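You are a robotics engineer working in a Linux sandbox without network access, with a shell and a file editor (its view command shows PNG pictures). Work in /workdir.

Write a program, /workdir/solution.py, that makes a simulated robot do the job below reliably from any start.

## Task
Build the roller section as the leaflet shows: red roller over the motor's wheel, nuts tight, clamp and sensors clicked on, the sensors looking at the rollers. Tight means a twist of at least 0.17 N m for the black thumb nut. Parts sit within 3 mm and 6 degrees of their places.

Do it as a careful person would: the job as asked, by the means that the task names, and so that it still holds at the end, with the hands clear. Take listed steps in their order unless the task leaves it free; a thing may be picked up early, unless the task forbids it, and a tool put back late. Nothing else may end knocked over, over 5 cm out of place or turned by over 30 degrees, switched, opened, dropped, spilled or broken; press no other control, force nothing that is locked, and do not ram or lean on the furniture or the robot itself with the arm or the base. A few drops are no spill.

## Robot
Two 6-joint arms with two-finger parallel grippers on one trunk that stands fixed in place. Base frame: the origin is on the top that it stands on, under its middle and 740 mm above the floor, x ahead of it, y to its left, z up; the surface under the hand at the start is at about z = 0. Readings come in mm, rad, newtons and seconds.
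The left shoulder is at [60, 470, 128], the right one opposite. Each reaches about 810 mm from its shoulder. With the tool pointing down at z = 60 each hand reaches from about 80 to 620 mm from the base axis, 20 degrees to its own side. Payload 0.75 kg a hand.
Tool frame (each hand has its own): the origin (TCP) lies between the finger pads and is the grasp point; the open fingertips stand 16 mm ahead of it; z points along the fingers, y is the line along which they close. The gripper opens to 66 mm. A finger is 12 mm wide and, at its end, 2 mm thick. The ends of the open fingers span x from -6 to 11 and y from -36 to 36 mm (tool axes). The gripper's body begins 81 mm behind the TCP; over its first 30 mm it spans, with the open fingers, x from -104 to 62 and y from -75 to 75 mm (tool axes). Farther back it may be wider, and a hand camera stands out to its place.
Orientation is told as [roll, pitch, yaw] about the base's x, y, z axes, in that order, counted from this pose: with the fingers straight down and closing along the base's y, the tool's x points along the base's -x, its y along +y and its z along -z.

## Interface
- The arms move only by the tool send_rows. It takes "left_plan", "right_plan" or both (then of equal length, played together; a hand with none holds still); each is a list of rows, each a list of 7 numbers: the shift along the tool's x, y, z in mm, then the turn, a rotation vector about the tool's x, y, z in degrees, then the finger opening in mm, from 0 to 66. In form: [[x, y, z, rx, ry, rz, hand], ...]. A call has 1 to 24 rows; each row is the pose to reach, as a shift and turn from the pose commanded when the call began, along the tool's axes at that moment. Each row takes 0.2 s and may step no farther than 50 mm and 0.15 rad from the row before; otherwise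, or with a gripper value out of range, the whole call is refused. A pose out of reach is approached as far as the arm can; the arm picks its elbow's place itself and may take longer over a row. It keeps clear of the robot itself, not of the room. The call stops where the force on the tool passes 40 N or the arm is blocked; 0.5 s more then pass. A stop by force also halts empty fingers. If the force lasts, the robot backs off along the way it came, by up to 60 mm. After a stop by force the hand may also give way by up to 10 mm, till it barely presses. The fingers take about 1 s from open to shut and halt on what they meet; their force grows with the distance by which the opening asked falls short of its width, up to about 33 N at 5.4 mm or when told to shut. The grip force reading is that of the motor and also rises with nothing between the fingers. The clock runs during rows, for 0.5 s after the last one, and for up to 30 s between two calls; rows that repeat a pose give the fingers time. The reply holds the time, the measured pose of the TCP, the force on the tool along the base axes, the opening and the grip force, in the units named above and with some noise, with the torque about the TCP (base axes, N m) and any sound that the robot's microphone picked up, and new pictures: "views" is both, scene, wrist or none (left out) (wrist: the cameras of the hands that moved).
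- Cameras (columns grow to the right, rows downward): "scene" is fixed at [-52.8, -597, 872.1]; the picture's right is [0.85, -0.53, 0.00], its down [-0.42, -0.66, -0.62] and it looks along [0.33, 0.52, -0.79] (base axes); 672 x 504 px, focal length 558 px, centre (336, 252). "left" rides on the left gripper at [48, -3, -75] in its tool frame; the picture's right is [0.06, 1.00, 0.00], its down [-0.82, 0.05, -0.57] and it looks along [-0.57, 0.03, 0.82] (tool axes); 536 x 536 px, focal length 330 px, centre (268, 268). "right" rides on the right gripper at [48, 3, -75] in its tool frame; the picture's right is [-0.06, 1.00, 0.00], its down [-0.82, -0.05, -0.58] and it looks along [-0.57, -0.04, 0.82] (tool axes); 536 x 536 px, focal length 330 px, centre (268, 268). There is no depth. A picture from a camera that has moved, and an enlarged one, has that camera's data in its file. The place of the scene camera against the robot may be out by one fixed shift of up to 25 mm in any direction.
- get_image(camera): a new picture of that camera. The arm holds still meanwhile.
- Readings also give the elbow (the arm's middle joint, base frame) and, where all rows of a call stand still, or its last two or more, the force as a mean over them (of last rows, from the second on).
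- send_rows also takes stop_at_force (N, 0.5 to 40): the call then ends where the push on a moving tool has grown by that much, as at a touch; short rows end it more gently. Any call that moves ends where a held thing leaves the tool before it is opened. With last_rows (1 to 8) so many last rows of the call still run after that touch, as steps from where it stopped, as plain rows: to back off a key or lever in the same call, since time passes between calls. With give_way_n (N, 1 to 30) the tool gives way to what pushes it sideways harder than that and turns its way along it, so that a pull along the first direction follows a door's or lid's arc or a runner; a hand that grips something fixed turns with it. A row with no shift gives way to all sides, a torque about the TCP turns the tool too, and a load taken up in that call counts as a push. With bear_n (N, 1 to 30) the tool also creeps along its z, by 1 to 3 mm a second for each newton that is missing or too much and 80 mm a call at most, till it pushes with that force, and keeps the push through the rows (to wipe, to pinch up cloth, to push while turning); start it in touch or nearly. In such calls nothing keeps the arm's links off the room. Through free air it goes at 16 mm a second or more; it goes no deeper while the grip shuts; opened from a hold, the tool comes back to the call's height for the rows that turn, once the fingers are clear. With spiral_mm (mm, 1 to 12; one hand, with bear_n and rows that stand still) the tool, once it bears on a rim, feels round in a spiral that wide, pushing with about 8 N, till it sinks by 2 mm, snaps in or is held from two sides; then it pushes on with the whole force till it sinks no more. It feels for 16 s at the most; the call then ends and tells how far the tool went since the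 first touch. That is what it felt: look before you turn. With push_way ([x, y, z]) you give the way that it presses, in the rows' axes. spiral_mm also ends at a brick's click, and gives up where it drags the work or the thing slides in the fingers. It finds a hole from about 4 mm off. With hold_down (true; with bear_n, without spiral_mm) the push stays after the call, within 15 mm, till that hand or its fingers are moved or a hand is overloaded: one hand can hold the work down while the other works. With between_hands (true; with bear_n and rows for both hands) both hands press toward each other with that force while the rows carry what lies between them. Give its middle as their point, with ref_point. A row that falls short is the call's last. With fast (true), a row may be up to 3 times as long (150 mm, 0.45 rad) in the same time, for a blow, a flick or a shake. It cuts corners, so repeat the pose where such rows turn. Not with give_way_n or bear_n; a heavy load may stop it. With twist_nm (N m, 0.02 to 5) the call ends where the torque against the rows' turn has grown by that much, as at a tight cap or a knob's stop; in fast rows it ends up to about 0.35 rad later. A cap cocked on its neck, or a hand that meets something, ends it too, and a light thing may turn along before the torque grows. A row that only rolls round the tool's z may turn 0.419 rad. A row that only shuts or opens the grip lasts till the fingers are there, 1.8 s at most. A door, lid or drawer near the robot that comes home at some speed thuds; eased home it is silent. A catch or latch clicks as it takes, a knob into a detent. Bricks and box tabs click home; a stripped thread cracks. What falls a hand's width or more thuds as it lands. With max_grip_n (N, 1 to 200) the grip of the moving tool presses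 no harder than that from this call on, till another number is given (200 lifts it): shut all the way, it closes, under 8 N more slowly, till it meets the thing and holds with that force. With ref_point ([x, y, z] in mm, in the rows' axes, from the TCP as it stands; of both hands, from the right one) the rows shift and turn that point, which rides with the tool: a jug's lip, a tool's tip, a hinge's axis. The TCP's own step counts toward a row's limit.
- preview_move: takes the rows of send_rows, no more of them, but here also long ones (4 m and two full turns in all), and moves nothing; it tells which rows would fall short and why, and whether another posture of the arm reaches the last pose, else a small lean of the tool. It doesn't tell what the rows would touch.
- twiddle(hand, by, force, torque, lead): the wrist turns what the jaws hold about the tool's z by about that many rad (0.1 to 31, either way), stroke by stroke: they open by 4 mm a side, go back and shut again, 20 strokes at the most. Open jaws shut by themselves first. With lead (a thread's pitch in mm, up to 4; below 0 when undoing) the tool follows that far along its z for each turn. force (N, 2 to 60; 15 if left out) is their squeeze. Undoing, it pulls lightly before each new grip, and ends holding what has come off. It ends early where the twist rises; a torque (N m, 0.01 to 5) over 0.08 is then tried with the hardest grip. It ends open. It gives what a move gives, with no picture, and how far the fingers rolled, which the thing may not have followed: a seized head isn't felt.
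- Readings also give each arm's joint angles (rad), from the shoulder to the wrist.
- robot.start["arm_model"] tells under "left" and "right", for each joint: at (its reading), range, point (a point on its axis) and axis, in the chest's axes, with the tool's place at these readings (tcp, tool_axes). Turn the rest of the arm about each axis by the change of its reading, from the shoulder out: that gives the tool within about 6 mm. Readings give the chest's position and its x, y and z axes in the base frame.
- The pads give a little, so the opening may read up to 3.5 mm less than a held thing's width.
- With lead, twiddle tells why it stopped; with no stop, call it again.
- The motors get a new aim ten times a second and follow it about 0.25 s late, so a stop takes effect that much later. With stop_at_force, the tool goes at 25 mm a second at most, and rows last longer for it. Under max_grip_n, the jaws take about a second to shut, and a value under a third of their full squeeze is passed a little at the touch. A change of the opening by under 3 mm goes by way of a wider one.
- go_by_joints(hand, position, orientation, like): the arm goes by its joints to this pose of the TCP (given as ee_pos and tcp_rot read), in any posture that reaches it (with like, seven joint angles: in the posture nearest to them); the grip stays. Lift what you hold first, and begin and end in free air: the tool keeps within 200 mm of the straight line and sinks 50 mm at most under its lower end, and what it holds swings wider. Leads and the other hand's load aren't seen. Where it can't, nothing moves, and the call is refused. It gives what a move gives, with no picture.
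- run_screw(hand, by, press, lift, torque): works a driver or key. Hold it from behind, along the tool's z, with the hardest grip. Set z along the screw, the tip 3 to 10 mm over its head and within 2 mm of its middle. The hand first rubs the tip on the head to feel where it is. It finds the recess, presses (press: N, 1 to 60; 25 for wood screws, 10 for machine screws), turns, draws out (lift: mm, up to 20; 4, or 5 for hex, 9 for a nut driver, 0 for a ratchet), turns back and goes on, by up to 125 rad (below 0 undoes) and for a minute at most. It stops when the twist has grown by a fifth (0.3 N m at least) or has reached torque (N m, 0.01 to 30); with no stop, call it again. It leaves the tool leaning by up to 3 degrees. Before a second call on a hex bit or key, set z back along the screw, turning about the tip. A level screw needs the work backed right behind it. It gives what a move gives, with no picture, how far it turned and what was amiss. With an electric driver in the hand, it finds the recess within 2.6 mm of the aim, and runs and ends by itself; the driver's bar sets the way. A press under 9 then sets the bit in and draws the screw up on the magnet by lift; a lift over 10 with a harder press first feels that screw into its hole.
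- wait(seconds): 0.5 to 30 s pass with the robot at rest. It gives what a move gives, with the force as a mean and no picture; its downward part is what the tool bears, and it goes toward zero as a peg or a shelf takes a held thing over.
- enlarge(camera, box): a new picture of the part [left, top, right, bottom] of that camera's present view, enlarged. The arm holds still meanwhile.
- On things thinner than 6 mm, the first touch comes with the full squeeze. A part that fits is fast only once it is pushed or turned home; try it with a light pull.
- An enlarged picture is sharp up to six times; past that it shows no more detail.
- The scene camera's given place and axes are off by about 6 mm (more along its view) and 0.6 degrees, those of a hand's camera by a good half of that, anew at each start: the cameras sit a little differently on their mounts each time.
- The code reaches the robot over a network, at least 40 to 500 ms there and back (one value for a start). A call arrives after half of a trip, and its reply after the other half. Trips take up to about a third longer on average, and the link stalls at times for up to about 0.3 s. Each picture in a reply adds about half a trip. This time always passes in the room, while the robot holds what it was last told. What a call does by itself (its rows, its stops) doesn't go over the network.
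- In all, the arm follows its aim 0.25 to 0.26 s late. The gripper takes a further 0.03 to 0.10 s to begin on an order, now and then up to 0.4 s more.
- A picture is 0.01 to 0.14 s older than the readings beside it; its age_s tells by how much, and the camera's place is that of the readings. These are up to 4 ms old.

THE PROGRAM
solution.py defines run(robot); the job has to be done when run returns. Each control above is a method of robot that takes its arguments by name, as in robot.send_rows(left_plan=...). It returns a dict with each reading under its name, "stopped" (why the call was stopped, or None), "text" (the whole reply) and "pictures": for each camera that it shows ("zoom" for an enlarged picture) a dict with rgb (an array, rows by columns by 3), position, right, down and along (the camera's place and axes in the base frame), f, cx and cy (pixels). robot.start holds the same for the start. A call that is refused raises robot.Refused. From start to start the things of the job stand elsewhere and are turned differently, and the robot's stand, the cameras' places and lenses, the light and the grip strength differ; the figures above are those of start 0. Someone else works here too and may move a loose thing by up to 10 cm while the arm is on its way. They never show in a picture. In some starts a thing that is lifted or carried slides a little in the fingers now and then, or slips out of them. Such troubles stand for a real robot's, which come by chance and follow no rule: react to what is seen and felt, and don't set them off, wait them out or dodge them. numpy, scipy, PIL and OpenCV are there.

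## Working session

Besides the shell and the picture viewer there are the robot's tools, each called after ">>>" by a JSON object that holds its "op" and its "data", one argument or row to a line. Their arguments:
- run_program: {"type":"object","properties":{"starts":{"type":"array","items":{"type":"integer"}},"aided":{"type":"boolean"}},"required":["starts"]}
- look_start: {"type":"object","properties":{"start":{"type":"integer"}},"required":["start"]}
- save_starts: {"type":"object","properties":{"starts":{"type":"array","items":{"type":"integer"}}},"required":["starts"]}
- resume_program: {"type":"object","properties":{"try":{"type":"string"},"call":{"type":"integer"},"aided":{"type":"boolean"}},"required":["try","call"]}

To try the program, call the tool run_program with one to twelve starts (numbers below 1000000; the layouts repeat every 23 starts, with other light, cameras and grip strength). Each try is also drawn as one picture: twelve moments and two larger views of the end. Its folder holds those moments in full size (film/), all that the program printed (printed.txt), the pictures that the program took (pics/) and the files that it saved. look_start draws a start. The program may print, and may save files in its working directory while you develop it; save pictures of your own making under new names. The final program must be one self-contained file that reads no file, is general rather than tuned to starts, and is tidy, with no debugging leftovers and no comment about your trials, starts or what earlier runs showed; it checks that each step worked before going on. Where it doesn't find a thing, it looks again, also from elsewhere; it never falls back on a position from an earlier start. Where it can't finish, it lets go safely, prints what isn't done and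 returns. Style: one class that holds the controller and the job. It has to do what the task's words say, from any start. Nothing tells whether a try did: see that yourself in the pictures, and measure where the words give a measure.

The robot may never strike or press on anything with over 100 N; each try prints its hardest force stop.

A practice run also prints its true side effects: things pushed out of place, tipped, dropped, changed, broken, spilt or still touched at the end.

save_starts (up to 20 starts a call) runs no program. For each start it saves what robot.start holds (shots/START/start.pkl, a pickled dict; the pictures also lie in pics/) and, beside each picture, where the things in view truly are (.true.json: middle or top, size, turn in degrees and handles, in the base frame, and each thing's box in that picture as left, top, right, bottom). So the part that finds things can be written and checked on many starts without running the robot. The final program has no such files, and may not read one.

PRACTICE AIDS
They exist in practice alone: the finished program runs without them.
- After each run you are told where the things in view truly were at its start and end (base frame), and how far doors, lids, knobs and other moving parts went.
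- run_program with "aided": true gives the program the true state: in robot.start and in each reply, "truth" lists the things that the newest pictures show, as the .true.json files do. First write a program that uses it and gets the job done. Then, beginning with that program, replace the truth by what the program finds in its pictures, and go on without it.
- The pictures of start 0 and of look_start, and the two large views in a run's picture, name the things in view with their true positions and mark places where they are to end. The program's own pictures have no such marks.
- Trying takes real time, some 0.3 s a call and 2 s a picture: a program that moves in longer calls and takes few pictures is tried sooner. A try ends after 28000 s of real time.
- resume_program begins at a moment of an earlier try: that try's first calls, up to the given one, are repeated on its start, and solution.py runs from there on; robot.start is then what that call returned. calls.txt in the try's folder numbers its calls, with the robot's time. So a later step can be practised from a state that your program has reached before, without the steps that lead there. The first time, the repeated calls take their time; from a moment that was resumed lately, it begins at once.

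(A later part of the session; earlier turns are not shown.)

```bash
cd /workdir; diff -ru src_027 src -x __pycache__ | head -700
```

```text
diff -ru -x __pycache__ src_027/a_geometry.py src/a_geometry.py
--- src_027/a_geometry.py	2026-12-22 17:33:52.932640666 +0000
+++ src/a_geometry.py	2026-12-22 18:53:31.142395382 +0000
@@ -101,6 +101,11 @@
     return v / (length(v)[..., None] + 1e-12)
 
 
+def lean_of(T):
+    """By how many degrees a tool at this pose is off from pointing straight down."""
+    return np.degrees(np.arccos(np.clip(-T[2, 2], -1, 1)))
+
+
 def yaw_of(T):
     return np.degrees(np.arctan2(T[1, 0], T[0, 0]))
 
diff -ru -x __pycache__ src_027/ab_models.py src/ab_models.py
--- src_027/ab_models.py	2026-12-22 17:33:52.931858126 +0000
+++ src/ab_models.py	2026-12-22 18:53:31.146219512 +0000
@@ -84,17 +84,29 @@
     return shape(solids)
 
 
-def grasps(tip, across, width, leans=(0,), spins=(0,), pad=3.0):
+def grasps(tip, across, width, leans=(0,), spins=(0,), pad=3.0, play=12.0):
     """Poses of the tool on a part: the fingertips go to tip and close along the axis across, on this width.
 
-    The hand may lean about the closing line, and spin about the y of a round part.
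+    The hand may lean about the closing line, and spin about the y of a round part. It comes down wider by the play.
     """
-    return [Bag(width=width, T=turned(y=spin) @ pose(tip + UP * 5 * abs(np.sin(np.radians(lean))))
+    return [Bag(width=width, play=play, lays=None, T=turned(y=spin) @ pose(tip + UP * 5 * abs(np.sin(np.radians(lean))))
                 @ turned(y=lean, z=flip + 90 * (across == "x")) @ pose(turn=TOOL_DOWN) @ pose((-pad, 0, -FINGERTIP[2])))
             for flip in (0, 180) for lean in leans for spin in spins]
 
 
-def kind(solids, paint, count, period, holds, rim, pegs=(0, 0), spins=(0,), rests=(0.0,), spares=(), click=False):
+def fall(model, tipped, righted, rights, shifts):
+    """How a part lies when it has tipped about its x, and grasps on it, told as if it had tipped by quarter turns.
+
+    The shifts put it down as it lay. The rights put it down at the angle righted, from where it rocks to rest.
+    """
+    lie, back = (raised(T, -put(T, model.corners)[:, 2].min()) for T in (turned(x=tipped), turned(x=righted)))
+    laying = lambda grasp, T: Bag(**vars(grasp) | dict(T=turned(x=-90 * round(tipped / 90)) @ grasp.T, lays=T))
+    return Bag(lie=lie, rights=[laying(grasp, back) for grasp in rights if grasp.T[1, 2] > 0],
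+               shifts=[laying(grasp, lie) for grasp in shifts])
+
+
+def kind(solids, paint, count, period, holds, rim, pegs=(0, 0), spins=(0,), rests=(0.0,), spares=(), click=False,
+         falls=()):
     """What the job needs to know about one kind of part.
 
     paint: the colour to look for; period: the turn after which it looks the same; spins: the same about its y;
@@ -102,14 +114,28 @@
     rests: the heights at which it may lie; spares: grasps for when the usual holds are awkward.
     The open fingers may come down off centre by one of the asides.
     """
-    turns = [turned(y=spin, z=yaw) for yaw in range(0, 360, period) for spin in spins]
-    return Bag(model=shape(solids), paint=PAINT[paint], count=count, period=period, grasps=holds, turns=turns, rim=rim,
+    model, turns = shape(solids), [turned(y=spin, z=yaw) for yaw in range(0, 360, period) for spin in spins]
+    return Bag(model=model, paint=PAINT[paint], count=count, period=period, grasps=holds, turns=turns, rim=rim,
                pegs=np.outer((-1, 1), np.r_[pegs, 0.0]), rests=rests, spares=spares, click=click,
-               asides=(0, 4.5, -4.5) + (9.5, -9.5) * (len(spins) > 1))
+               falls=[fall(model, *how) for how in falls], asides=(0, 4.5, -4.5) + (9.5, -9.5) * (len(spins) > 1))
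+
+
+def settled(kind, T):
+    """For a part that can fall over: the pose flat on the table that T is close to, or None."""
+    for lie in [np.eye(4)] * bool(kind.falls) + [fall.lie for fall in kind.falls]:
+        if np.abs(put(T, kind.model.corners) - put(lie, kind.model.corners))[:, 2].max() < 4.5:
+            return flat(*T[:2, 3], 0, yaw_of(T)) @ lie
+    return None
 
 
 def frame_kind(paint):
-    return kind(frame_solids(paint), paint, 1, 180, grasps((0, 0, 40), "y", 8, TILTS), 17, (160, 0))
+    """A frame on its side is shifted by the edge of its foot, and stood up by the tooth between its middle slots.
+
+    It is let go a little past upright, so that it rocks off the fingers and doesn't wedge on them.
+    """
+    tooth = grasps((0, -55.8, -3.3), "x", 31, (25, -25, 30, -30, 35, -35), play=2.8)
+    return kind(frame_solids(paint), paint, 1, 180, grasps((0, 0, 40), "y", 8, TILTS), 17, (160, 0),
+                falls=[(98.3, -1, tooth, grasps((0, -2.75, 4.5), "y", 5.5))])
 
 
 def roller_kind(paint, count):
@@ -118,6 +144,9 @@
 
 
 FINGERTIP = np.array([3.0, 0.0, 16.0])
+PALM = np.array([(x, y, z) for x in (*range(-104, 53, 13), 62) for y in np.arange(-75, 76, 12.5)  # the gripper's body
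+                 for z in range(-78, -151, -18) if min(abs(x), abs(y)) < 30 and (z == -78 or min(abs(x), abs(y)) > 20
+                                                                                 or x in (-104, 62) or abs(y) == 75)])
 TILTS = (0, -8, 8, -16, 16, -24, 24, -32, 32)
 PLATE = kind(plate_solids(), "plate", 1, 360, [], 0, rests=(PLATE_TOP,))
 TRAY = shape([box("tray", -25, 25, -42, 42, 0, 3.9)])
@@ -137,7 +166,9 @@
                   spares=[grasp for grasp in grasps((13, 0, 9), "y", 24, TILTS) if grasp.T[0, 2] < -0.1]),
     "steel roller": roller_kind("steel", 5),
     "nut": kind(nut_solids(), "black", 4, 30, grasps((0, 0, 8), "y", 24, pad=0.5), 11.5,
-                spares=grasps((0, 0, 7), "y", 24, TILTS[3:7])),
+                spares=grasps((0, 0, 7), "y", 24, TILTS[3:7]),
+                falls=[(tipped, tipped - 80, grasps((0, y + 3, z), "x", 24, (35, -35)), grasps((0, y, z), "x", 24))
+                       for tipped, y, z in ((90, -9.5, -7), (180, 0, -13))]),
 }
 
 # The leaflet's steps: the part, its seat on the plate, and the frames that carry it.
@@ -171,8 +202,6 @@
     """Points on the outside of the gripper, in the tool's axes."""
     finger = [(x, s * (opening / 2 + y), z) for s in (-1, 1) for z in np.linspace(16, -50, 9)
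               for x in (7.8 + 0.23 * (16 - z), 3, -2.1 - 0.33 * (16 - z)) for y in (0.5, 2 + 0.36 * (16 - z))]
-    body = [(x, y, z) for x in (-104, -78, -52, -25, 25, 62) for y in range(-75, 76, 25) for z in (-78, -115, -150)
-            if min(abs(x), abs(y)) < 30]
-    return np.array(finger + body)
+    return np.vstack([finger, PALM])
 
 
diff -ru -x __pycache__ src_027/bb_spot.py src/bb_spot.py
--- src_027/bb_spot.py	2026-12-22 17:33:52.931780796 +0000
+++ src/bb_spot.py	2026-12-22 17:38:20.402416013 +0000
@@ -81,8 +81,11 @@
     return best
 
 
-def spot(picture, camera, alike, scene, kind):
-    """Rough poses of the things of this kind in a picture, the likeliest first; scene is what is known already."""
+def spot(picture, camera, alike, scene, kind, lost=()):
+    """Rough poses of the things of this kind in a picture, the likeliest first.
+
+    The scene is what is known already. Near the places where one was lost, it may have fallen over.
+    """
     free = uncovered(picture, scene)
     patch = np.sort(np.ptp(np.vstack([s.corners for s in kind.model.solids if s.paint == kind.paint]), axis=0))
     extent = np.sort(np.ptp(kind.model.corners, axis=0))
@@ -95,11 +98,14 @@
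         area *= (2 * put(inv(camera), at)[2] / picture.f) ** 2
         if not (on_table(at) and 0.08 * patch[1] * patch[2] < area < 3 * extent[1] * extent[2]):
             continue
-        for rest in kind.rests:
-            lies = [flat(0, 0, rest, yaw) for yaw in np.arange(0, kind.period, yaw_step)]
+        rests = [(flat(0, 0, rest), kind.period) for rest in kind.rests]
+        if any(length(at[:2] - place[:2]) < 200 for place in lost):
+            rests += [(turned(z=yaw) @ fall.lie, 180) for fall in kind.falls for yaw in (0, 180)]
+        for rest, period in rests:
+            lies = [turned(z=yaw) @ rest for yaw in np.arange(0, period, yaw_step)]
             score, T, near = match_outline(picture, camera, alike, free, kind, pixel, lies)
             if score > -0.1:
-                lies = [flat(0, 0, rest, yaw_of(T) + k * yaw_step / 2) for k in (-2, -1, 0, 1, 2)]
+                lies = [turned(z=k * yaw_step / 2) @ T for k in (-2, -1, 0, 1, 2)]
                 found.append(match_outline(picture, camera, alike, free, kind, near, lies)[:2])
     return [T for score, T in sorted(found, key=lambda hit: -hit[0]) if score > 0]
 
diff -ru -x __pycache__ src_027/c1_belief.py src/c1_belief.py
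--- src_027/c1_belief.py	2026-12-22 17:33:52.933632286 +0000
+++ src/c1_belief.py	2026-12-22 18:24:40.937375080 +0000
@@ -7,7 +7,8 @@
 SLACK = spread(0.6, 0.15)  # what the arm's model leaves unexplained
 SLIP = spread((4, 0.7, 4), (2, 10, 2))  # how a part may slide in the fingers
 GRIP = spread(0.3, (1.0, 1.0, 0.5))  # how a part may settle in the fingers as it is lifted
-WIDE, PLAY, GAP = 66.0, 12.0, 3.5  # the widest opening, that to spare around a part, the height of the last look
+WIDE, GAP = 66.0, 3.5  # the widest opening, and the height over a seat's rim from which the last look is taken
+LEAN, STEEP = 37, 67  # how far the hand may lean (degrees): as a rule, and to stand a fallen part up
 STROKE, TIGHT = np.radians(92), 0.23  # how far a nut is turned at a time, and the twist (N m) that it has to take
 NEAR = 230.0  # within this distance a picture tells for sure whether a part is there
 TRIES = 7
diff -ru -x __pycache__ src_027/c2_move.py src/c2_move.py
--- src_027/c2_move.py	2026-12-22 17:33:52.934421466 +0000
+++ src/c2_move.py	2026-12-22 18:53:31.144020772 +0000
@@ -75,11 +75,15 @@
         arm.aim = self.tool_reading(self.reply, arm.side) if self.reply["stopped"] else T
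 
     def start_afresh(self, arm, lift):
-        """Lifts the tool, makes sure of its commanded pose and forgets what was learned about the friction."""
+        """Lifts the tool, makes sure of its commanded pose and forgets what was learned about the friction.
+
+        An empty hand that leans far comes upright, on a path that the robot keeps clear of its body.
+        """
+        steep = lean_of(self.where(arm.tool)) > LEAN + 5 and not arm.held
         with contextlib.suppress(RuntimeError):
-            self.move(arm, raised(self.where(arm.tool), lift), pace=10, free=False)
+            self.move(arm, raised(self.where(arm.tool), lift + 100 * steep), pace=10, free=False)
         arm.drag, arm.drag_cov = np.zeros((6, 2)), DRAG_COV.copy()
-        self.jump(arm, arm.q)
+        self.jump(arm, self.joints_for(arm, pose((300, 120 * arm.sign, 220), TOOL_DOWN)) if steep else arm.q)
 
     def drive(self, arm, path, free=True):
         """Leads the joints along a path and leaves them in the middle of their friction. In free air it learns it."""
@@ -186,7 +190,7 @@
     def headroom(self, arm, A, B):
         """The height at which the tool, with what it holds, clears everything between two poses."""
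         points = np.array([(x, s * (max(arm.width, arm.opening) / 2 + y), z)
-                           for s in (-1, 0, 1) for x, y, z in ((3, 2, 16), (-12, 14, -15), (15, 14, -15))])
+                           for s in (-1, 0, 1) for x, y, z in ((3, 2, 16), (-12, 14, -15), (15, 14, -15))] + [*PALM])
         if arm.held:
             points = np.vstack([points, put(arm.held.T, arm.held.kind.model.rows[::20, :3])])
         relief, need = self.relief(), 0.0
diff -ru -x __pycache__ src_027/c3_find.py src/c3_find.py
--- src_027/c3_find.py	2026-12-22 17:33:52.933529866 +0000
+++ src/c3_find.py	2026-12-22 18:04:28.843480557 +0000
@@ -35,11 +35,13 @@
         if good < 4:
             raise RuntimeError(f"the {arm.side} camera doesn't make out the plate")
 
-    def lay(self, part, T):
+    def lay(self, part, T, guess=False):
         """Takes a part to lie loose at about this pose. One that has gone astray may lie on something, and askew."""
-        along = np.hypot(4 + 6 * part.astray, np.ptp(part.kind.model.corners, axis=0)[:2] / 20)
-        up, turn = (4, (5, 5, 12)) if part.astray else (0.3 + np.ptp(part.kind.rests) / 3, (0.2, 0.2, 5))
-        self.restart(part, None, T, spread((*along, up), turn))
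+        rest = settled(part.kind, T) if part.astray and not guess else None
+        askew, T = (part.astray, T) if rest is None else (False, rest)
+        up, turn = (4, (5, 5, 12)) if askew else (0.3 + np.ptp(part.kind.rests) / 3, (0.2, 0.2, 5))
+        level, along = 4 + 6 * part.astray, np.ptp(part.kind.model.corners, axis=0) * (0.05, 0.05, 0)
+        self.restart(part, None, T, level_spread(T, (level, level, up), turn) + spread(along, 0))
         part.known = True
 
     def in_sight(self, arm, picture, part):
@@ -70,14 +72,16 @@
     def try_out(self, arm, picture, part, T):
         """By how much a picture bears out that a part lies at about this pose, and the pose that fits best."""
         trial = Bag(**vars(part))
-        self.lay(trial, T)
+        self.lay(trial, T, guess=True)
         barred = self.taken(part.kind, T) or clearance(self.keep_off(), T[None, :3, 3])[0] < 0
         if barred or self.in_sight(arm, picture, trial) < 0.75:
             return 0.0, T
         found = self.measure(arm, picture, trial)
         seen = self.where(arm.camera) @ found.T
         margin = found.support * (found.count > 8) - (0.52 if found.count > 50 and found.T[2, 3] < NEAR else 0.62)
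-        return margin, seen if part.astray else flat(*seen[:2, 3], T[2, 3], yaw_of(seen))
+        if part.astray:
+            return margin * np.exp(-abs(seen[2, 3] - T[2, 3]) / 6), seen
+        return margin, flat(*seen[:2, 3], T[2, 3], yaw_of(seen))
 
     def notice(self, arm, picture, names):
         """Adds the missing parts of these kinds that a picture shows; for a single kind it looks harder."""
@@ -85,7 +89,8 @@
         for name, sense in itertools.product(names, (likeness, oddness) if len(names) == 1 else (likeness,)):
             missing = sorted(self.missing([name]), key=lambda part: part.astray)
             if missing:
-                guesses = spot(picture, self.where(arm.camera), alike(sense), self.scene(arm), KINDS[name])
+                lost = [part.T[:3, 3] for part in missing if part.astray]
+                guesses = spot(picture, self.where(arm.camera), alike(sense), self.scene(arm), KINDS[name], lost)
                 guesses += self.hunches(missing[-1]) if sense is likeness else []
                 fits = [self.try_out(arm, picture, missing[-1], T) for T in guesses]
                 for margin, T in sorted(fits, key=lambda found: -found[0]):
@@ -130,6 +135,11 @@
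                 self.search([name], [place], distance)
         if not self.loose(name):
             raise RuntimeError(f"no {name} is found")
+        for part in self.loose(name):
+            if part.astray and name == "nut" and not self.over_plate(part.T):  # a close look tells which side is up
+                part.known = False
+                self.search([name], [(*part.T[:2, 3], yaw) for yaw in (0, 60)], 190)
< truncated lines 254-285 >
...       (strain, q), options = self.strain(arm, T, kind, lean), [(np.inf, 0)]
         for aside in asides if strain < np.inf else ():
-            room = clearance(obstacles, put(T, hand_points(width + PLAY) + (0, aside, 0))).min()
-            foot = self.foot_gap(arm, q, width + PLAY, aside)
+            room = clearance(obstacles, put(T, hand_points(grasp.width + grasp.play) + (0, aside, 0))).min()
+            foot = self.foot_gap(arm, q, grasp.width + grasp.play, aside)
             options.append((strain + cramp(1.6 * room) + cramp(foot) + abs(aside) / 3, aside))
             if min(room, foot) > 3:
                 break
@@ -43,7 +44,7 @@
                     continue
                 key = (arm.side, grasp.width, *T.round(2).ravel())
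                 if key not in efforts:
-                    efforts[key] = self.effort(arm, T, kind, grasp.width, obstacles, kind.asides)
+                    efforts[key] = self.effort(arm, T, kind, grasp, obstacles, kind.asides)
                 cost, aside = efforts[key]
                 if cost < np.inf:
                     found.append(Bag(cost=cost + spare, spare=spare, arm=arm, part=part, turn=turn, grasp=grasp,
@@ -59,18 +60,23 @@
                 break
             key, grasp = (take.arm.side, id(take.grasp)), take.grasp
             if key not in efforts:
-                efforts[key] = self.effort(take.arm, seat @ grasp.T, take.part.kind, grasp.width, obstacles)[0]
+                efforts[key] = self.effort(take.arm, seat @ grasp.T, take.part.kind, grasp, obstacles)[0]
             if take.cost + efforts[key] < (best.cost if best else np.inf):
                 best = Bag(**vars(take) | dict(cost=take.cost + efforts[key]))
         return best
 
-    def free_spots(self, part):
-        """For each place in front of the plate, the roomiest first: the poses in which a part can lie there."""
+    def free_spots(self, part, tipped=None):
+        """For each place in front of the plate, the roomiest first: the poses in which a part can lie there.
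+
+        A part that has tipped needs more room for the hand, so it may also go behind the plate's ends.
+        """
         kind, size = part.kind, length(part.kind.model.corners[:, :2]).max()
-        obstacles = self.obstacles(np.array([165.0, 0, 0]), part, 300)
-        places = np.array([(x, y, 8.0) for y in (0, 30, -30, 60, -60) for x in (165, 135, 195)])
+        lie, period = (flat(0, 0, kind.rests[-1]), kind.period) if tipped is None else (tipped, 360)
+        obstacles = self.obstacles(np.array([165.0, 0, 0]), part, 300 if tipped is None else 700)
+        places = [(x, y, 8.0) for y in (0, 30, -30, 60, -60) for x in (165, 135, 195)]
+        places = np.array(places + [(480, self.middle + y, 8.0) for y in (210, -210, 250, -250) if tipped is not None])
         for x, y, _ in places[np.argsort(-np.minimum(35, clearance(obstacles, places) - size), kind="stable")]:
-            spots = [flat(x, y, kind.rests[-1], yaw) for yaw in range(-90, -90 + kind.period, 30)]
+            spots = [flat(x, y, 0, yaw) @ lie for yaw in range(-90, period - 90, 30)]
             yield [T for T in spots if clearance(obstacles, put(T, kind.model.rows[::10, :3])).min() > 10]
 
     def relays(self, takes, seat):
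@@ -87,6 +93,36 @@
                 break
         return found
 
+    def carries(self, part, T, holds, widest=100):
+        """Ways to lift a part that has fallen over and lies at T, and to put it down in front of the plate."""
+        found, obstacles = [], self.obstacles(np.array([300.0, 0, 0]), part, 700)
+
+        def effort(at):
+            if clearance(obstacles, put(at @ grasp.T, PALM)).min() < 5:
+                return np.inf
+            return self.effort(arm, at @ grasp.T, part.kind, grasp, self.obstacles(at[:3, 3], part), lean=STEEP)[0]
+
+        for arm, grasp in itertools.product(self.arms, holds):
+            cost = effort(T)
+            for spot in itertools.chain(*self.free_spots(part, grasp.lays)) if cost < np.inf else ():
+                swing = abs(wrap(yaw_of(spot) - yaw_of(T)))
+                if swing <= widest:
+                    found.append(Bag(cost=cost + effort(spot) + swing / 60, arm=arm, part=part, turn=np.eye(4),
+                                     grasp=grasp, aside=0, spot=spot))
+        return sorted((way for way in found if way.cost < np.inf), key=lambda way: way.cost)
+
+    def rightings(self, part):
+        """Ways to stand a fallen part up or, unless one is easy, to shift it to where that can be done."""
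+        found = []
+        for fall in (fall for fall in part.kind.falls if fall.lie[2, :3] @ part.T[2, :3] > 0.9):
+            found += [] if settled(part.kind, part.T) is None else self.carries(part, part.T, fall.rights)[:1]
+            for way in self.carries(part, part.T, fall.shifts, 180):
+                if len(found) > 2 or any(other.cost < 9 + 4 * (other.grasp.lays is fall.lie) for other in found):
+                    break
+                for onward in self.carries(part, way.spot, fall.rights)[:1]:
+                    found.append(Bag(**vars(way) | dict(cost=way.cost + onward.cost + 1)))
+        return found
+
     def choose(self, parts, seat):
         takes = self.takes(parts)
         if all(take.cost > 3.5 for take in takes):
@@ -95,6 +131,7 @@
         ways = [way for way in [self.best_way(direct, seat)] if way]
         if takes and (not ways or ways[0].cost > 8):
             ways += self.relays(takes, seat)
+        ways = ways or [way for part in parts for way in self.rightings(part)]
         if not ways:
             for part in parts:
                 part.known = False
@@ -109,7 +146,7 @@
         self.lay(part, seen)
         goal = lambda height: raised(self.where(part) @ grasp.T @ pose((0, way.aside, 0)), height)
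         top = put(seen, kind.model.corners)[:, 2].max() - put(goal(0), FINGERTIP)[2]
-        narrow = min(WIDE, grasp.width + PLAY)
+        narrow = grasp.width + grasp.play
         arm.opening = WIDE if self.foot_gap(arm, self.joints_for(arm, goal(0)), WIDE) > 10 else narrow
         self.travel(arm, goal(top + 35))
         picture = self.look(arm)
@@ -120,12 +157,13 @@
         if not part.known or (np.abs(between(seen, part.T)) > (20, 20, 20, 0.3, 0.3, 0.3)).any():
             return False
         arm.opening = narrow
-        for height in (top + 5, 0):
+        for height, exact in [(top + 5, False)] + [(12, True)] * (grasp.play < 5) + [(0, True)]:
             self.move(arm, goal(height), pace=15)
             if not self.observe(arm, self.look(arm), part, 0.35):
                 self.move(arm, goal(top + 35), pace=15)
                 return False
-        self.servo(arm, goal(0), tolerance=0.7)
+            if exact:
+                self.servo(arm, goal(height), tolerance=0.7)
         return True
 
     def pick(self, way):
@@ -291,7 +329,7 @@
     def release(self, arm):
         """Opens the fingers and lifts them clear of the part."""
         arm.held = None
-        self.set_fingers(arm, min(WIDE, arm.grasp.width + PLAY - 2))
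+        self.set_fingers(arm, arm.grasp.width + min(10, arm.grasp.play))
         self.move(arm, raised(self.where(arm.tool), 30), pace=10)
 
     def set_down(self, arm, spot):
@@ -303,6 +341,9 @@
         self.move(arm, *self.way_out(arm, spot)[::-1], goal(-1), pace=5, free=False)
         self.lay(part, flat(*self.where(part)[:2, 3], spot[2, 3], yaw_of(self.where(part))))
         self.release(arm)
+        if arm.grasp.lays is not None:
+            self.lose(part)
+            self.start_afresh(arm, 10)
 
     def lose(self, part, seen=False):
         """A part isn't where it should be; if it wasn't seen either, it has to be looked for."""
@@ -383,9 +424,9 @@
                 self.mishaps += [] if slipped else [(arm.side, self.where(arm.tool))]
                 self.start_afresh(arm, 25)
             if arm.held:
-                spots = [T for spots in itertools.islice(self.free_spots(part), 4) for T in spots] + part.homes
-                self.set_down(arm, min(spots, key=lambda T: self.effort(
-                    arm, T @ inv(part.T), part.kind, arm.grasp.width, self.obstacles(T[:3, 3], part))))
+                spots = [T for spots in itertools.islice(self.free_spots(part, arm.grasp.lays), 4) for T in spots]
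+                self.set_down(arm, min(spots + part.homes, key=lambda T: self.effort(
+                    arm, T @ inv(part.T), part.kind, arm.grasp, self.obstacles(T[:3, 3], part), lean=STEEP)))
 
     def attempt(self, action, *arguments):
         """Tries something until it works, tidying up after each failure."""
diff -ru -x __pycache__ src_027/experiments.py src/experiments.py
--- src_027/experiments.py	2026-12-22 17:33:52.931616696 +0000
+++ src/experiments.py	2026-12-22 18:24:40.937462450 +0000
@@ -26,34 +26,48 @@
 
 
 def falls(job, *trials):
+    global TRIES
     job.prepare(); job.attempt(job.find_plate)
     for arm in job.arms: job.attempt(job.calibrate, arm)
     job.attempt(job.survey)
-    pickle.dump({a: b for a, b in vars(job).items() if a not in ('robot', 'reply')}, open('state_0.pkl', 'wb'))
+    TRIES = 3
     say('==== surveyed', job.robot.n)
     trials = [t for t in ' '.join(trials).split('/')]
     trials = trials[int(os.getcwd().split('start')[-1]) % len(trials)].split()
     for trial in trials:
-        name, rx, ry = trial.split(':'); name = name.replace('_', ' ')
+        name, angle, *front = trial.split(':'); name = name.replace('_', ' '); angle = float(angle)
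         say('==== trial', trial, job.robot.n)
+        kind = KINDS[name]
+        lie = lambda a: raised(turned(x=a), -put(turned(x=a), kind.model.corners)[:, 2].min())
         try:
-            spot = flat(165, 0, 0, -90 if name != 'stop' else 0)
-            arm = job.attempt(job.fetch, name, spot); part = arm.held
-            T = raised(spot, 70) @ inv(part.T)
-            job.travel(arm, T)
-            for sign in (1, -1):
-                U = pose(T[:3, 3]) @ turned(sign * float(rx), sign * float(ry)) @ pose(turn=T[:3, :3])
-                if job.reaches(arm, U) is not None: break
-            job.move(arm, U)
-            job.lose(part); arm.held = None
-            job.set_fingers(arm, 66); job.move(arm, raised(T, 30))
-            others = [p for p in job.loose(name)]
-            for p in others: p.parent = job.plate; p.T = inv(job.plate.T) @ p.T
-            job.attempt(job.fetch, name, spot)
-            arm = next(a for a in job.arms if a.held)
-            for p in others: job.attach(p, None)
-            home = min(part.homes[:1] + [spot], key=lambda T: job.effort(arm, T @ inv(part.T), part.kind, arm.grasp.width, job.obstacles(T[:3, 3], part))[0] + 30 * (T is spot))
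-            job.set_down(arm, home); print(trial, 'ok', end='; ')
+            if 'frame' in name:
+                k = 2 + (name[0] == 'p')
+                seat = job.plate.T @ STEPS[k][1]
+                arm = job.attempt(job.fetch, name, seat); part = arm.held
+                home = flat(150, 30 * arm.sign) if front else part.homes[0]
+                if front[1:]:
+                    T = flat(*map(float, front[:3]), wrap(yaw_of(job.where(part)) + 90, 180) - 90 + float(front[3])) @ lie(-angle) @ turned(z=180 * (yaw_of(job.where(part)) > 0))
+                    job.travel(arm, T @ inv(part.T)); job.set_fingers(arm, 30); job.lose(part); arm.held = None; job.release(arm)
+                else: job.set_down(arm, flat(home[0, 3], home[1, 3], 0, wrap(yaw_of(job.where(part)) + 90, 180) - 90) @ lie(-angle) @ turned(z=180 * (yaw_of(job.where(part)) > 0)))
+                say('==== tipped', job.robot.n)
+                job.done = k
+                job.attempt(job.mount, *STEPS[k])
+            else:
+                part = job.loose(name)[0]
+                others = [p for p in job.loose(name) if p is not part]
+                for p in others: p.parent = job.plate; p.T = inv(job.plate.T) @ p.T
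+                for stage in range(1 + (angle > 100)):
+                    if stage: job.seek(name)
+                    holds = [Bag(**vars(g) | dict(T=turned(x=-90 * stage) @ g.T, lays=lie(80 + 90 * stage))) for g in grasps((0, -11 * stage, 6 - 13 * stage), 'x', 24, (35, -35)) if g.T[1, 2] < 0]
+                    ways = [w for turn in (kind.turns if not stage else [np.eye(4)]) for w in job.carries(part, part.T @ turn, holds)[:1] if vars(w).update(turn=turn) is None]
+                    way = min(ways, key=lambda w: w.cost)
+                    if not job.approach(way): raise RuntimeError('approach')
+                    job.pick(way); job.set_down(way.arm, way.spot)
+                say('==== tipped', job.robot.n)
+                arm = job.attempt(job.fetch, name, job.plate.T @ STEPS[4][1])
+                for p in others: job.attach(p, None)
+                job.set_down(arm, part.homes[0])
+            print(trial, 'ok', end='; ')
         except RuntimeError as e:
             say('FAILED', trial, e); print(trial, 'FAILED', e, end='; '); job.attempt(job.recover)
     job.attempt(job.withdraw)
diff -ru -x __pycache__ src_027/hook.py src/hook.py
--- src_027/hook.py	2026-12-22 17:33:52.931741046 +0000
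+++ src/hook.py	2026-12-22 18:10:47.138794589 +0000
@@ -56,9 +56,9 @@
         try: super().mount(*a, **k)
         except Exception as e:
             say('  !!! mount', type(e).__name__, e); print('[%d %s]' % (s.done, str(e)[:28])); raise
-    def lay(s, part, T):
+    def lay(s, part, T, **k):
         if part.astray and not part.known and any(part is p for p in s.parts): say('   found', part.name, T[:3, 3].round(1), 'up', T[2, :3].round(2))
-        super().lay(part, T)
+        super().lay(part, T, **k)
     def set_fingers(s, arm, opening):
         super().set_fingers(arm, opening)
         if arm.held or not arm.grasp or arm.grasp.width != 24: say('   #%d fingers' % s.robot.n, opening, '->', arm.width, s.reply[arm.side + '_finger_force'])
@@ -70,7 +70,7 @@
         super().sight(arm, guides)
         say('   held in plate', s6(six(inv(s.where(s.plate)) @ s.where(arm.held))), 'F', s.reply[arm.side + '_ft_force'], 'w', arm.width)
     def approach(s, way):
-        say('#%d t=%.0f cpu=%.0f pick' % (s.robot.n, s.robot.t, time.process_time()), way.arm.side, way.part.name, 'cost %.2f' % way.cost, s6(between(pose(turn=TOOL_DOWN), way.part.T @ way.turn @ way.grasp.T)), 'w', way.grasp.width, 'at', way.part.T[:3, 3], 'aside', way.aside, 'RELAY' if way.spot is not None else '', way.spare)
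+        say('#%d t=%.0f cpu=%.0f pick' % (s.robot.n, s.robot.t, time.process_time()), way.arm.side, way.part.name, 'cost %.2f' % way.cost, s6(between(pose(turn=TOOL_DOWN), way.part.T @ way.turn @ way.grasp.T)), 'w', way.grasp.width, 'at', way.part.T[:3, 3], 'aside', way.aside, 'RELAY' if way.spot is not None else '', getattr(way, 'spare', 'RIGHTING'))
         ok = super().approach(way)
         say('   picked', ok)
         return ok
```

```bash
cd /workdir; cp dev/solution_027.py solution.py; cat src/c4_job.py
```

```text
    # ------------------------------------------------------------ choosing a way
    def obstacles(self, near, but, radius=160):
        """The solids that a hand at this point has to keep off."""
        placed = [(node.kind.model, self.where(node)) for node in self.things() if node is not but]
        placed = [(model, T) for model, T in placed if length(T[:2, 3] - near[:2]) < radius + 200]
        solids = [moved(s, T) for model, T in placed for s in model.solids] + self.keep_off()
        return [s for s in solids if length(np.clip(near, s.corners.min(0), s.corners.max(0))[:2] - near[:2]) < radius]

    def strain(self, arm, T, kind, lean):
        """How awkward it is for an arm to have the tool at this pose and above it, and its joint readings there."""
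        tilt = lean_of(T)
        high = raised(T, max(45, 75 + np.ptp(kind.model.corners[:, 2]) - T[2, 3]))
        stretch = length(put(high, (0, 0, -200)) - arm.chain.point[SHOULDER])
        if tilt > lean or stretch > 640 or put(T, PALM)[:, 2].min() < 10:
            return np.inf, None
        q = self.reaches(arm, T)
        above = None if q is None else self.reaches(arm, high, 0.4)
        if above is None or kind is KINDS["nut"] and abs(q[ROLL]) > arm.chain.limits[ROLL, 1] - 0.6 * STROKE:
            return np.inf, None
        gaps = self.wall_gap(arm, 0.6 * q + 0.4 * above), clearance(self.keep_off(), put(high, hand_points(WIDE))).min()
        failed = [between(T, F) for side, F in self.mishaps if side == arm.side]
        failed = sum(4 * np.exp(-(length(off[3:]) / 0.3) ** 2) for off in failed if length(off[:2]) < 45)
        return tilt / 20 + 0.2 * q[ROLL] ** 2 + 8 * max(0, 1.25 - q[ELBOW]) ** 2 + sum(map(cramp, gaps)) + failed, q

    def effort(self, arm, T, kind, grasp, obstacles, asides=(0,), lean=LEAN):
        """The strain of a pose together with its lack of room, for the best of these shifts of the open fingers."""
        (strain, q), options = self.strain(arm, T, kind, lean), [(np.inf, 0)]
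        for aside in asides if strain < np.inf else ():
            room = clearance(obstacles, put(T, hand_points(grasp.width + grasp.play) + (0, aside, 0))).min()
            foot = self.foot_gap(arm, q, grasp.width + grasp.play, aside)
            options.append((strain + cramp(1.6 * room) + cramp(foot) + abs(aside) / 3, aside))
            if min(room, foot) > 3:
                break
        return min(options)

    def takes(self, parts, spare=False):
        """The ways to grip these loose parts, with their usual grasps or with their spare ones."""
        found = []
        for part in parts:
            kind, obstacles, efforts = part.kind, self.obstacles(part.T[:3, 3], part), {}
            for arm, grasp, turn in itertools.product(self.arms, kind.spares if spare else kind.grasps, kind.turns):
                T = part.T @ turn @ grasp.T
                if abs((turn @ grasp.T)[2, 1]) > 0.01:
                    continue
                key = (arm.side, grasp.width, *T.round(2).ravel())
                if key not in efforts:
                    efforts[key] = self.effort(arm, T, kind, grasp, obstacles, kind.asides)
                cost, aside = efforts[key]
                if cost < np.inf:
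                    found.append(Bag(cost=cost + spare, spare=spare, arm=arm, part=part, turn=turn, grasp=grasp,
                                     aside=aside, spot=None))
        return found

    def best_way(self, takes, seat):
        """Of these ways to grip, the best one for taking the part on to a seat, or None."""
        efforts, best = {}, None
        obstacles = takes and self.obstacles(seat[:3, 3], takes[0].part)
        for take in sorted(takes, key=lambda take: take.cost):
            if best and take.cost > best.cost:
                break
            key, grasp = (take.arm.side, id(take.grasp)), take.grasp
            if key not in efforts:
                efforts[key] = self.effort(take.arm, seat @ grasp.T, take.part.kind, grasp, obstacles)[0]
            if take.cost + efforts[key] < (best.cost if best else np.inf):
                best = Bag(**vars(take) | dict(cost=take.cost + efforts[key]))
        return best

    def free_spots(self, part, tipped=None):
        """For each place in front of the plate, the roomiest first: the poses in which a part can lie there.

        A part that has tipped needs more room for the hand, so it may also go behind the plate's ends.
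        """
        kind, size = part.kind, length(part.kind.model.corners[:, :2]).max()
        lie, period = (flat(0, 0, kind.rests[-1]), kind.period) if tipped is None else (tipped, 360)
        obstacles = self.obstacles(np.array([165.0, 0, 0]), part, 300 if tipped is None else 700)
        places = [(x, y, 8.0) for y in (0, 30, -30, 60, -60) for x in (165, 135, 195)]
        places = np.array(places + [(480, self.middle + y, 8.0) for y in (210, -210, 250, -250) if tipped is not None])
        for x, y, _ in places[np.argsort(-np.minimum(35, clearance(obstacles, places) - size), kind="stable")]:
            spots = [flat(x, y, 0, yaw) @ lie for yaw in range(-90, period - 90, 30)]
            yield [T for T in spots if clearance(obstacles, put(T, kind.model.rows[::10, :3])).min() > 10]

    def relays(self, takes, seat):
        """Ways to put a part down in front of the plate, where a hand can take it on to its seat."""
        found = []
        for spots in self.free_spots(takes[0].part):
            for spot in spots:
                way = self.best_way(takes, spot)
                onward = way and self.best_way(self.takes([Bag(kind=way.part.kind, T=spot)]), seat)
                if onward:
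                    way.cost, way.spot = way.cost + onward.cost + 4, spot
                    found.append(way)
            if found:
                break
        return found

    def carries(self, part, T, holds, widest=100):
        """Ways to lift a part that has fallen over and lies at T, and to put it down in front of the plate."""
        found, obstacles = [], self.obstacles(np.array([300.0, 0, 0]), part, 700)

        def effort(at):
            if clearance(obstacles, put(at @ grasp.T, PALM)).min() < 5:
                return np.inf
            return self.effort(arm, at @ grasp.T, part.kind, grasp, self.obstacles(at[:3, 3], part), lean=STEEP)[0]

        for arm, grasp in itertools.product(self.arms, holds):
            cost = effort(T)
            for spot in itertools.chain(*self.free_spots(part, grasp.lays)) if cost < np.inf else ():
                swing = abs(wrap(yaw_of(spot) - yaw_of(T)))
                if swing <= widest:
                    found.append(Bag(cost=cost + effort(spot) + swing / 60, arm=arm, part=part, turn=np.eye(4),
                                     grasp=grasp, aside=0, spot=spot))
        return sorted((way for way in found if way.cost < np.inf), key=lambda way: way.cost)

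    def rightings(self, part):
        """Ways to stand a fallen part up or, unless one is easy, to shift it to where that can be done."""
        found = []
        for fall in (fall for fall in part.kind.falls if fall.lie[2, :3] @ part.T[2, :3] > 0.9):
            found += [] if settled(part.kind, part.T) is None else self.carries(part, part.T, fall.rights)[:1]
            for way in self.carries(part, part.T, fall.shifts, 180):
                if len(found) > 2 or any(other.cost < 9 + 4 * (other.grasp.lays is fall.lie) for other in found):
                    break
                for onward in self.carries(part, way.spot, fall.rights)[:1]:
                    found.append(Bag(**vars(way) | dict(cost=way.cost + onward.cost + 1)))
        return found

    def choose(self, parts, seat):
        takes = self.takes(parts)
        if all(take.cost > 3.5 for take in takes):
            takes += self.takes(parts, spare=True)
        direct = [take for take in takes if not (take.spare and take.part.name == "nut")]  # a nut is turned upright
        ways = [way for way in [self.best_way(direct, seat)] if way]
        if takes and (not ways or ways[0].cost > 8):
            ways += self.relays(takes, seat)
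        ways = ways or [way for part in parts for way in self.rightings(part)]
        if not ways:
            for part in parts:
                part.known = False
            raise RuntimeError(f"the {parts[0].name} is out of reach")
        return min(ways, key=lambda way: way.cost)

    # ------------------------------------------------------------ handling parts
    def approach(self, way):
        """Brings the fingers to a loose part. False if it no longer lies where it was seen."""
        arm, part, grasp = way.arm, way.part, way.grasp
        kind, seen = part.kind, part.T @ way.turn
        self.lay(part, seen)
        goal = lambda height: raised(self.where(part) @ grasp.T @ pose((0, way.aside, 0)), height)
        top = put(seen, kind.model.corners)[:, 2].max() - put(goal(0), FINGERTIP)[2]
        narrow = grasp.width + grasp.play
        arm.opening = WIDE if self.foot_gap(arm, self.joints_for(arm, goal(0)), WIDE) > 10 else narrow
        self.travel(arm, goal(top + 35))
        picture = self.look(arm)
        if kind.period == 360:
            self.face(arm, picture, part)
        self.review(arm, picture)
        part.known = part.known and self.observe(arm, picture, part, 0.44)
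        if not part.known or (np.abs(between(seen, part.T)) > (20, 20, 20, 0.3, 0.3, 0.3)).any():
            return False
        arm.opening = narrow
        for height, exact in [(top + 5, False)] + [(12, True)] * (grasp.play < 5) + [(0, True)]:
            self.move(arm, goal(height), pace=15)
            if not self.observe(arm, self.look(arm), part, 0.35):
                self.move(arm, goal(top + 35), pace=15)
                return False
            if exact:
                self.servo(arm, goal(height), tolerance=0.7)
        return True

    def pick(self, way):
        """Grips the part between the fingers and lifts it a little."""
        arm, part = way.arm, way.part
        arm.held, arm.grasp = part, way.grasp
        if not (part.astray or self.over_plate(part.T)):
            part.homes.append(part.T)
        self.set_fingers(arm, 0)
        if not self.grips(arm):
            raise RuntimeError(f"the {part.name} isn't gripped as it should be")
        tool = self.where(arm.tool)
        part.T = pose(tool[:3, 1] * (tool[:3, 1] @ (tool - part.T)[:3, 3])) @ part.T
        self.loosen(part, level_spread(part.T, (1.2, 1.2, 0.1), (0.3, 0.3, 2)))
        self.observe(arm, self.look(arm), part, 0.4)
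        self.attach(part, arm.tool)
        part.astray = False
        self.loosen(part, self.in_fingers(part, GRIP))
        for T in self.way_out(arm, self.where(part)):
            self.move(arm, T, pace=10)

    def way_out(self, arm, T):
        """Tool poses that draw the held part, lying at T, out from under the edge of the arm's foot."""
        tool = T @ inv(arm.held.T)
        near = length(put(T, arm.held.kind.model.corners)[:, :2] - arm.foot[:2]).min()
        along = unit(tool[:3, 0] * (1, 1, 0))
        out = along * np.sign(along @ (tool[:3, 3] - arm.foot)) * min(30, 145 - near)
        return [raised(tool, 8), pose(out) @ raised(tool, 9)] if near < 140 else []

    def grips(self, arm):
        return arm.opening == 0 and -4.5 < arm.width - arm.grasp.width < 2.5

    @staticmethod
    def in_fingers(part, cov):
        """A covariance that is told in the tool's axes, in those of the held part."""
        carry = adjoint(inv(part.T))
        return carry @ cov @ carry.T

    def track(self, arm, picture):
        """Measures how the held part sits in the fingers; a long slide takes more than one round."""
        slip = self.in_fingers(arm.held, SLIP)
        return any(self.follow(arm, picture, arm.held, slip) > least for least in (0.6, 0.5, 0.38))

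    def see_plate(self, arm, picture, guides=()):
        if not any([self.observe(arm, picture, node) for node in (self.plate, *guides)]):
            self.plate.astray = True
            raise RuntimeError("the plate can't be made out")

    def sight(self, arm, guides):
        """Looks at the held part and at what it goes onto."""
        picture = self.look(arm)
        self.see_plate(arm, picture, guides)
        if not self.track(arm, picture):
            raise RuntimeError(f"the {arm.held.name} can't be made out in the fingers")

    def seat_pose(self, kind, seat, guides):
        """Where a seat is in the base frame, given how the frames that carry it have come to sit."""
        pegs = put(seat, kind.pegs)
        if guides:
            nearest = [min(guides, key=lambda frame: abs(frame.seat[1, 3] - peg[1])) for peg in pegs]
            shifts = np.array([put(frame.T @ inv(frame.seat), peg) - peg for frame, peg in zip(nearest, pegs)])
            span = pegs[1] - pegs[0]
            yaw = np.degrees(np.cross(span, shifts[1] - shifts[0])[2] / (span @ span))
            seat = seat @ flat(*shifts.mean(0)[:2], 0, yaw)
        return self.where(self.plate) @ seat

    def insert(self, arm, seat, guides):
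        """Lines the held part up over its seat and dips it, here and there if need be, till it goes in."""
        part, kind = arm.held, arm.held.kind
        aside = 4 * np.sign(seat[1, 3]) * ("frame" in part.name)
        goal = lambda height, y=0.0: self.seat_pose(kind, seat, guides) @ pose((0, y, height)) @ inv(part.T)
        heights = lambda: put(inv(self.seat_pose(kind, seat, guides)) @ self.where(part), kind.pegs)[:, 2]
        self.travel(arm, goal(kind.rim + 26, aside))
        self.sight(arm, guides)
        if self.has_slid(arm):
            raise RuntimeError(f"the {part.name} has slid too far in the fingers")
        self.move(arm, goal(kind.rim + GAP + 2, aside), pace=12)
        for nudge in NUDGES:
            for _ in range(2):
                for _ in range(4):
                    if heights().min() < kind.rim + 1.5:
                        self.dip(arm, heights().min() - kind.rim - GAP - 0.5)
                self.sight(arm, guides)
                target = flat(*goal(0)[:2, :2] @ nudge) @ goal(kind.rim)
                far = length(between(self.where(arm.tool), target)[:2]) > 2
                self.servo(arm, target, put(part.T, kind.pegs), 0.35, GAP)
                if not far:
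                    break
            for _ in range(2):
                if heights().mean() > kind.rim - 3:
                    self.dip(arm, heights().mean() - kind.rim + 4.5)
            self.touched(arm)
            self.sight(arm, guides)
            if heights().max() < kind.rim - 1.7:
                if part.name == "nut" or self.push_home(arm, goal(0), guides, heights):
                    return
                self.move(arm, goal(kind.rim + GAP + 1), pace=5, free=False)
            self.touched(arm)
        raise RuntimeError(f"the {part.name} doesn't go onto its seat")

    def has_slid(self, arm):
        """Whether the held part sits so far off its grasp that it had better be gripped anew."""
        off = six(inv(arm.held.T @ arm.grasp.T))
        return length(off[:3]) > 6 or length(off[3:]) > np.radians(5 if arm.held.name == "nut" else 12)

    def touched(self, arm):
        """A touch may have bent the arm and shifted the held part a little."""
        self.loosen(arm.tool, SLACK / 4)
        self.loosen(arm.held, self.in_fingers(arm.held, SLIP / 400))

    def push_home(self, arm, goal, guides, heights):
        """Lowers a part that has entered its seat and presses it. True if it is down, or has clicked if it can."""
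        self.clicked = False
        self.move(arm, goal, pace=5, free=False)
        for force in (18, 28) if arm.held.kind.click else (6,):
            self.press(arm, force)
            if self.clicked:
                break
        self.touched(arm)
        self.sight(arm, guides)
        return self.clicked if arm.held.kind.click else heights().max() < min(2.2, 0.3 * arm.held.kind.rim)

    def stroke(self, arm, steps):
        """Turns the gripped nut on, but stops after the step in which it resists. Returns the twist that it took.

        Fingers that slip far round a tight nut would walk off it and drag the plate along.
        """
        for angle in np.diff(np.r_[0, np.linspace(0.23, STROKE, steps)]):
            twist = self.roll(arm, angle, 2)
            if twist > TIGHT:
                self.roll(arm, 0)
                break
        return twist

    def tighten(self, arm, nut):
        """Runs a nut down its stud, stroke by stroke as the frame leaves room, till it keeps taking the twist.

        Friction can feel like tightness, so an early resistance has to last longer.
        """
        hold = nut.seat @ flat(0, 0, 0.5, np.degrees(STROKE / 2)) @ arm.grasp.T
        arm.opening, twists = arm.grasp.width + 8, []
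        self.travel(arm, raised(self.where(self.plate) @ hold, 30))
        self.see_plate(arm, self.look(arm))
        start = self.where(self.plate) @ hold
        while len(twists) < 45:
            for _ in range(2):
                if length(between(start, self.where(arm.tool))[:3] * (1, 1, 0.7)) > 1.3:
                    self.move(arm, start, pace=15)
            self.set_fingers(arm, 0)
            if not self.grips(arm):
                if not twists:
                    self.lose(nut)
                raise RuntimeError("the fingers don't get hold of the nut")
            late = nut.strokes > 19
            twists.append(self.stroke(arm, 7 if late or twists and twists[-1] > TIGHT else 2))
            nut.strokes += 1
            if min(([0] + twists)[-3 if late else -6:]) > TIGHT:
                return self.release(arm)
            self.set_fingers(arm, arm.grasp.width + 8)
            self.roll(arm, between(start, self.where(arm.tool))[5])
        raise RuntimeError("the nut doesn't get tight")

    def release(self, arm):
        """Opens the fingers and lifts them clear of the part."""
        arm.held = None
        self.set_fingers(arm, arm.grasp.width + min(10, arm.grasp.play))
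        self.move(arm, raised(self.where(arm.tool), 30), pace=10)

    def set_down(self, arm, spot):
        """Puts the held part on the table."""
        part = arm.held
        goal = lambda height: raised(spot, height) @ inv(part.T)
        self.travel(arm, raised((self.way_out(arm, spot) or [goal(9)])[-1], 16))
        self.track(arm, self.look(arm))
        self.move(arm, *self.way_out(arm, spot)[::-1], goal(-1), pace=5, free=False)
        self.lay(part, flat(*self.where(part)[:2, 3], spot[2, 3], yaw_of(self.where(part))))
        self.release(arm)
        if arm.grasp.lays is not None:
            self.lose(part)
            self.start_afresh(arm, 10)

    def lose(self, part, seen=False):
        """A part isn't where it should be; if it wasn't seen either, it has to be looked for."""
        self.attach(part, None)
        part.seat, part.astray, part.known = None, True, seen

    def inspect(self, arm, part):
        """Checks that a part sits in its place, if in doubt from more sides."""
        corners = part.kind.model.corners * ((0, 0, 1) if part.name == "nut" else 1)
        levers = length(np.cross(part.kind.model.corners[:, None], np.eye(3))).max(0)
        play = spread(0.6, np.degrees(0.5 / levers) + (0, 0, 10 * (part.name == "nut")))
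        at, yaw = put(self.plate.T, part.seat[:3, 3]), yaw_of(self.where(arm.tool) @ pose(turn=TOOL_DOWN))
        arm.opening = WIDE
        self.move(arm, raised(self.where(arm.tool), 25))
        for swing in (90, 60, 120) if part.name == "motor" else (None, 45, -45):
            if swing is None or self.view(arm, at, 190, wrap(yaw + swing, 180)):
                picture = self.look(arm)
                self.observe(arm, picture, self.plate)
                self.restart(part, self.plate, part.seat, play)
                seen = self.follow(arm, picture, part, 25 * play) > 0.5
                if seen and np.abs(put(part.T, corners) - put(part.seat, corners)).max() < 2.2:
                    return
        if part.name != "nut" or not seen:
            self.lose(part, seen)
        raise RuntimeError(f"the {part.name} doesn't sit right")

    def fetch(self, name, seat):
        """Gets a part of this kind into a hand that can take it to the seat, if need be by way of the table."""
        for _ in range(8):
            self.seek(name)
            way = self.choose([part for part in self.loose(name) if self.over_plate(part.T)] or self.loose(name), seat)
            if self.approach(way):
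                self.pick(way)
                if way.spot is None:
                    return way.arm
                self.set_down(way.arm, way.spot)
        raise RuntimeError(f"the {name} can't be picked up")

    def place(self, name, seat, guides):
        """Puts a part of this kind on its seat and lets go of it."""
        arm = self.fetch(name, self.seat_pose(KINDS[name], seat, guides))
        part = arm.held
        self.insert(arm, seat, guides)
        self.attach(part, self.plate)
        part.seat, part.arm, part.strokes, arm.held = seat, arm, 0, None
        if name == "nut":
            self.press(arm, 4)
            self.roll(arm, STROKE / 2, 2)
        self.release(arm)
        if part.kind.click and not self.clicked:
            self.lose(part, True)
            raise RuntimeError(f"the {name} has come loose")
        return part

    def mount(self, name, seat, carriers):
        """One step of the leaflet, or what is left of it after a failure."""
        if self.plate.astray:
            self.find_plate()
        part = next((part for part in self.parts if part.seat is seat), None)
        part = part or self.place(name, seat, [part for part in self.parts if part.name in carriers])
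        if name == "nut":
            self.tighten(part.arm, part)
        self.inspect(part.arm, part)
        self.mishaps = []

    def recover(self):
        """After a failure: notes the pose, and puts down what a hand still holds or notes where it has lost it."""
        self.loosen(self.plate, spread((3, 3, 0), (0, 0, 0.7)))
        for arm in self.arms:
            part = arm.held
            slipped = part and part.parent is arm.tool and (not self.grips(arm) or self.has_slid(arm))
            if part and not (self.grips(arm) and part.parent is arm.tool):
                self.lose(part)
                arm.held = None
            if arm.opening == 0 and not arm.held:
                self.release(arm)
            if not arm.parked:
                self.mishaps += [] if slipped else [(arm.side, self.where(arm.tool))]
                self.start_afresh(arm, 25)
            if arm.held:
                spots = [T for spots in itertools.islice(self.free_spots(part, arm.grasp.lays), 4) for T in spots]
                self.set_down(arm, min(spots + part.homes, key=lambda T: self.effort(
                    arm, T @ inv(part.T), part.kind, arm.grasp, self.obstacles(T[:3, 3], part), lean=STEEP)))

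    def attempt(self, action, *arguments):
        """Tries something until it works, tidying up after each failure."""
        for count in range(TRIES):
            try:
                if count:
                    self.recover()
                return action(*arguments)
            except (RuntimeError, np.linalg.LinAlgError, self.robot.Refused) as trouble:
                if count == TRIES - 1:
                    raise RuntimeError(trouble) from None
                print(f"Trying again, as {trouble}.")

    def prepare(self):
        for arm in self.arms:
            self.see_fingers(arm, as_picture(self.robot.start["pictures"][arm.side]))
            self.jump(arm, self.joints_for(arm, raised(self.where(arm.tool), 5)))

    def withdraw(self):
        for arm in self.arms:
            self.park(arm)

    def build(self):
        try:
            self.prepare()
            self.attempt(self.find_plate)
            for arm in self.arms:
                self.attempt(self.calibrate, arm)
            self.attempt(self.survey)
            for name, seat, carriers in STEPS:
                self.attempt(self.mount, name, seat, carriers)
                self.done += 1
            print("The roller section is built.")
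        except RuntimeError as trouble:
            print(f"Stopped, as {trouble}. Not mounted:", ", ".join(name for name, _, _ in STEPS[self.done:]))
            with contextlib.suppress(RuntimeError):
                self.attempt(self.recover)
        with contextlib.suppress(RuntimeError):
            self.attempt(self.withdraw)


def run(robot):
    RollerSection(robot).build()
```

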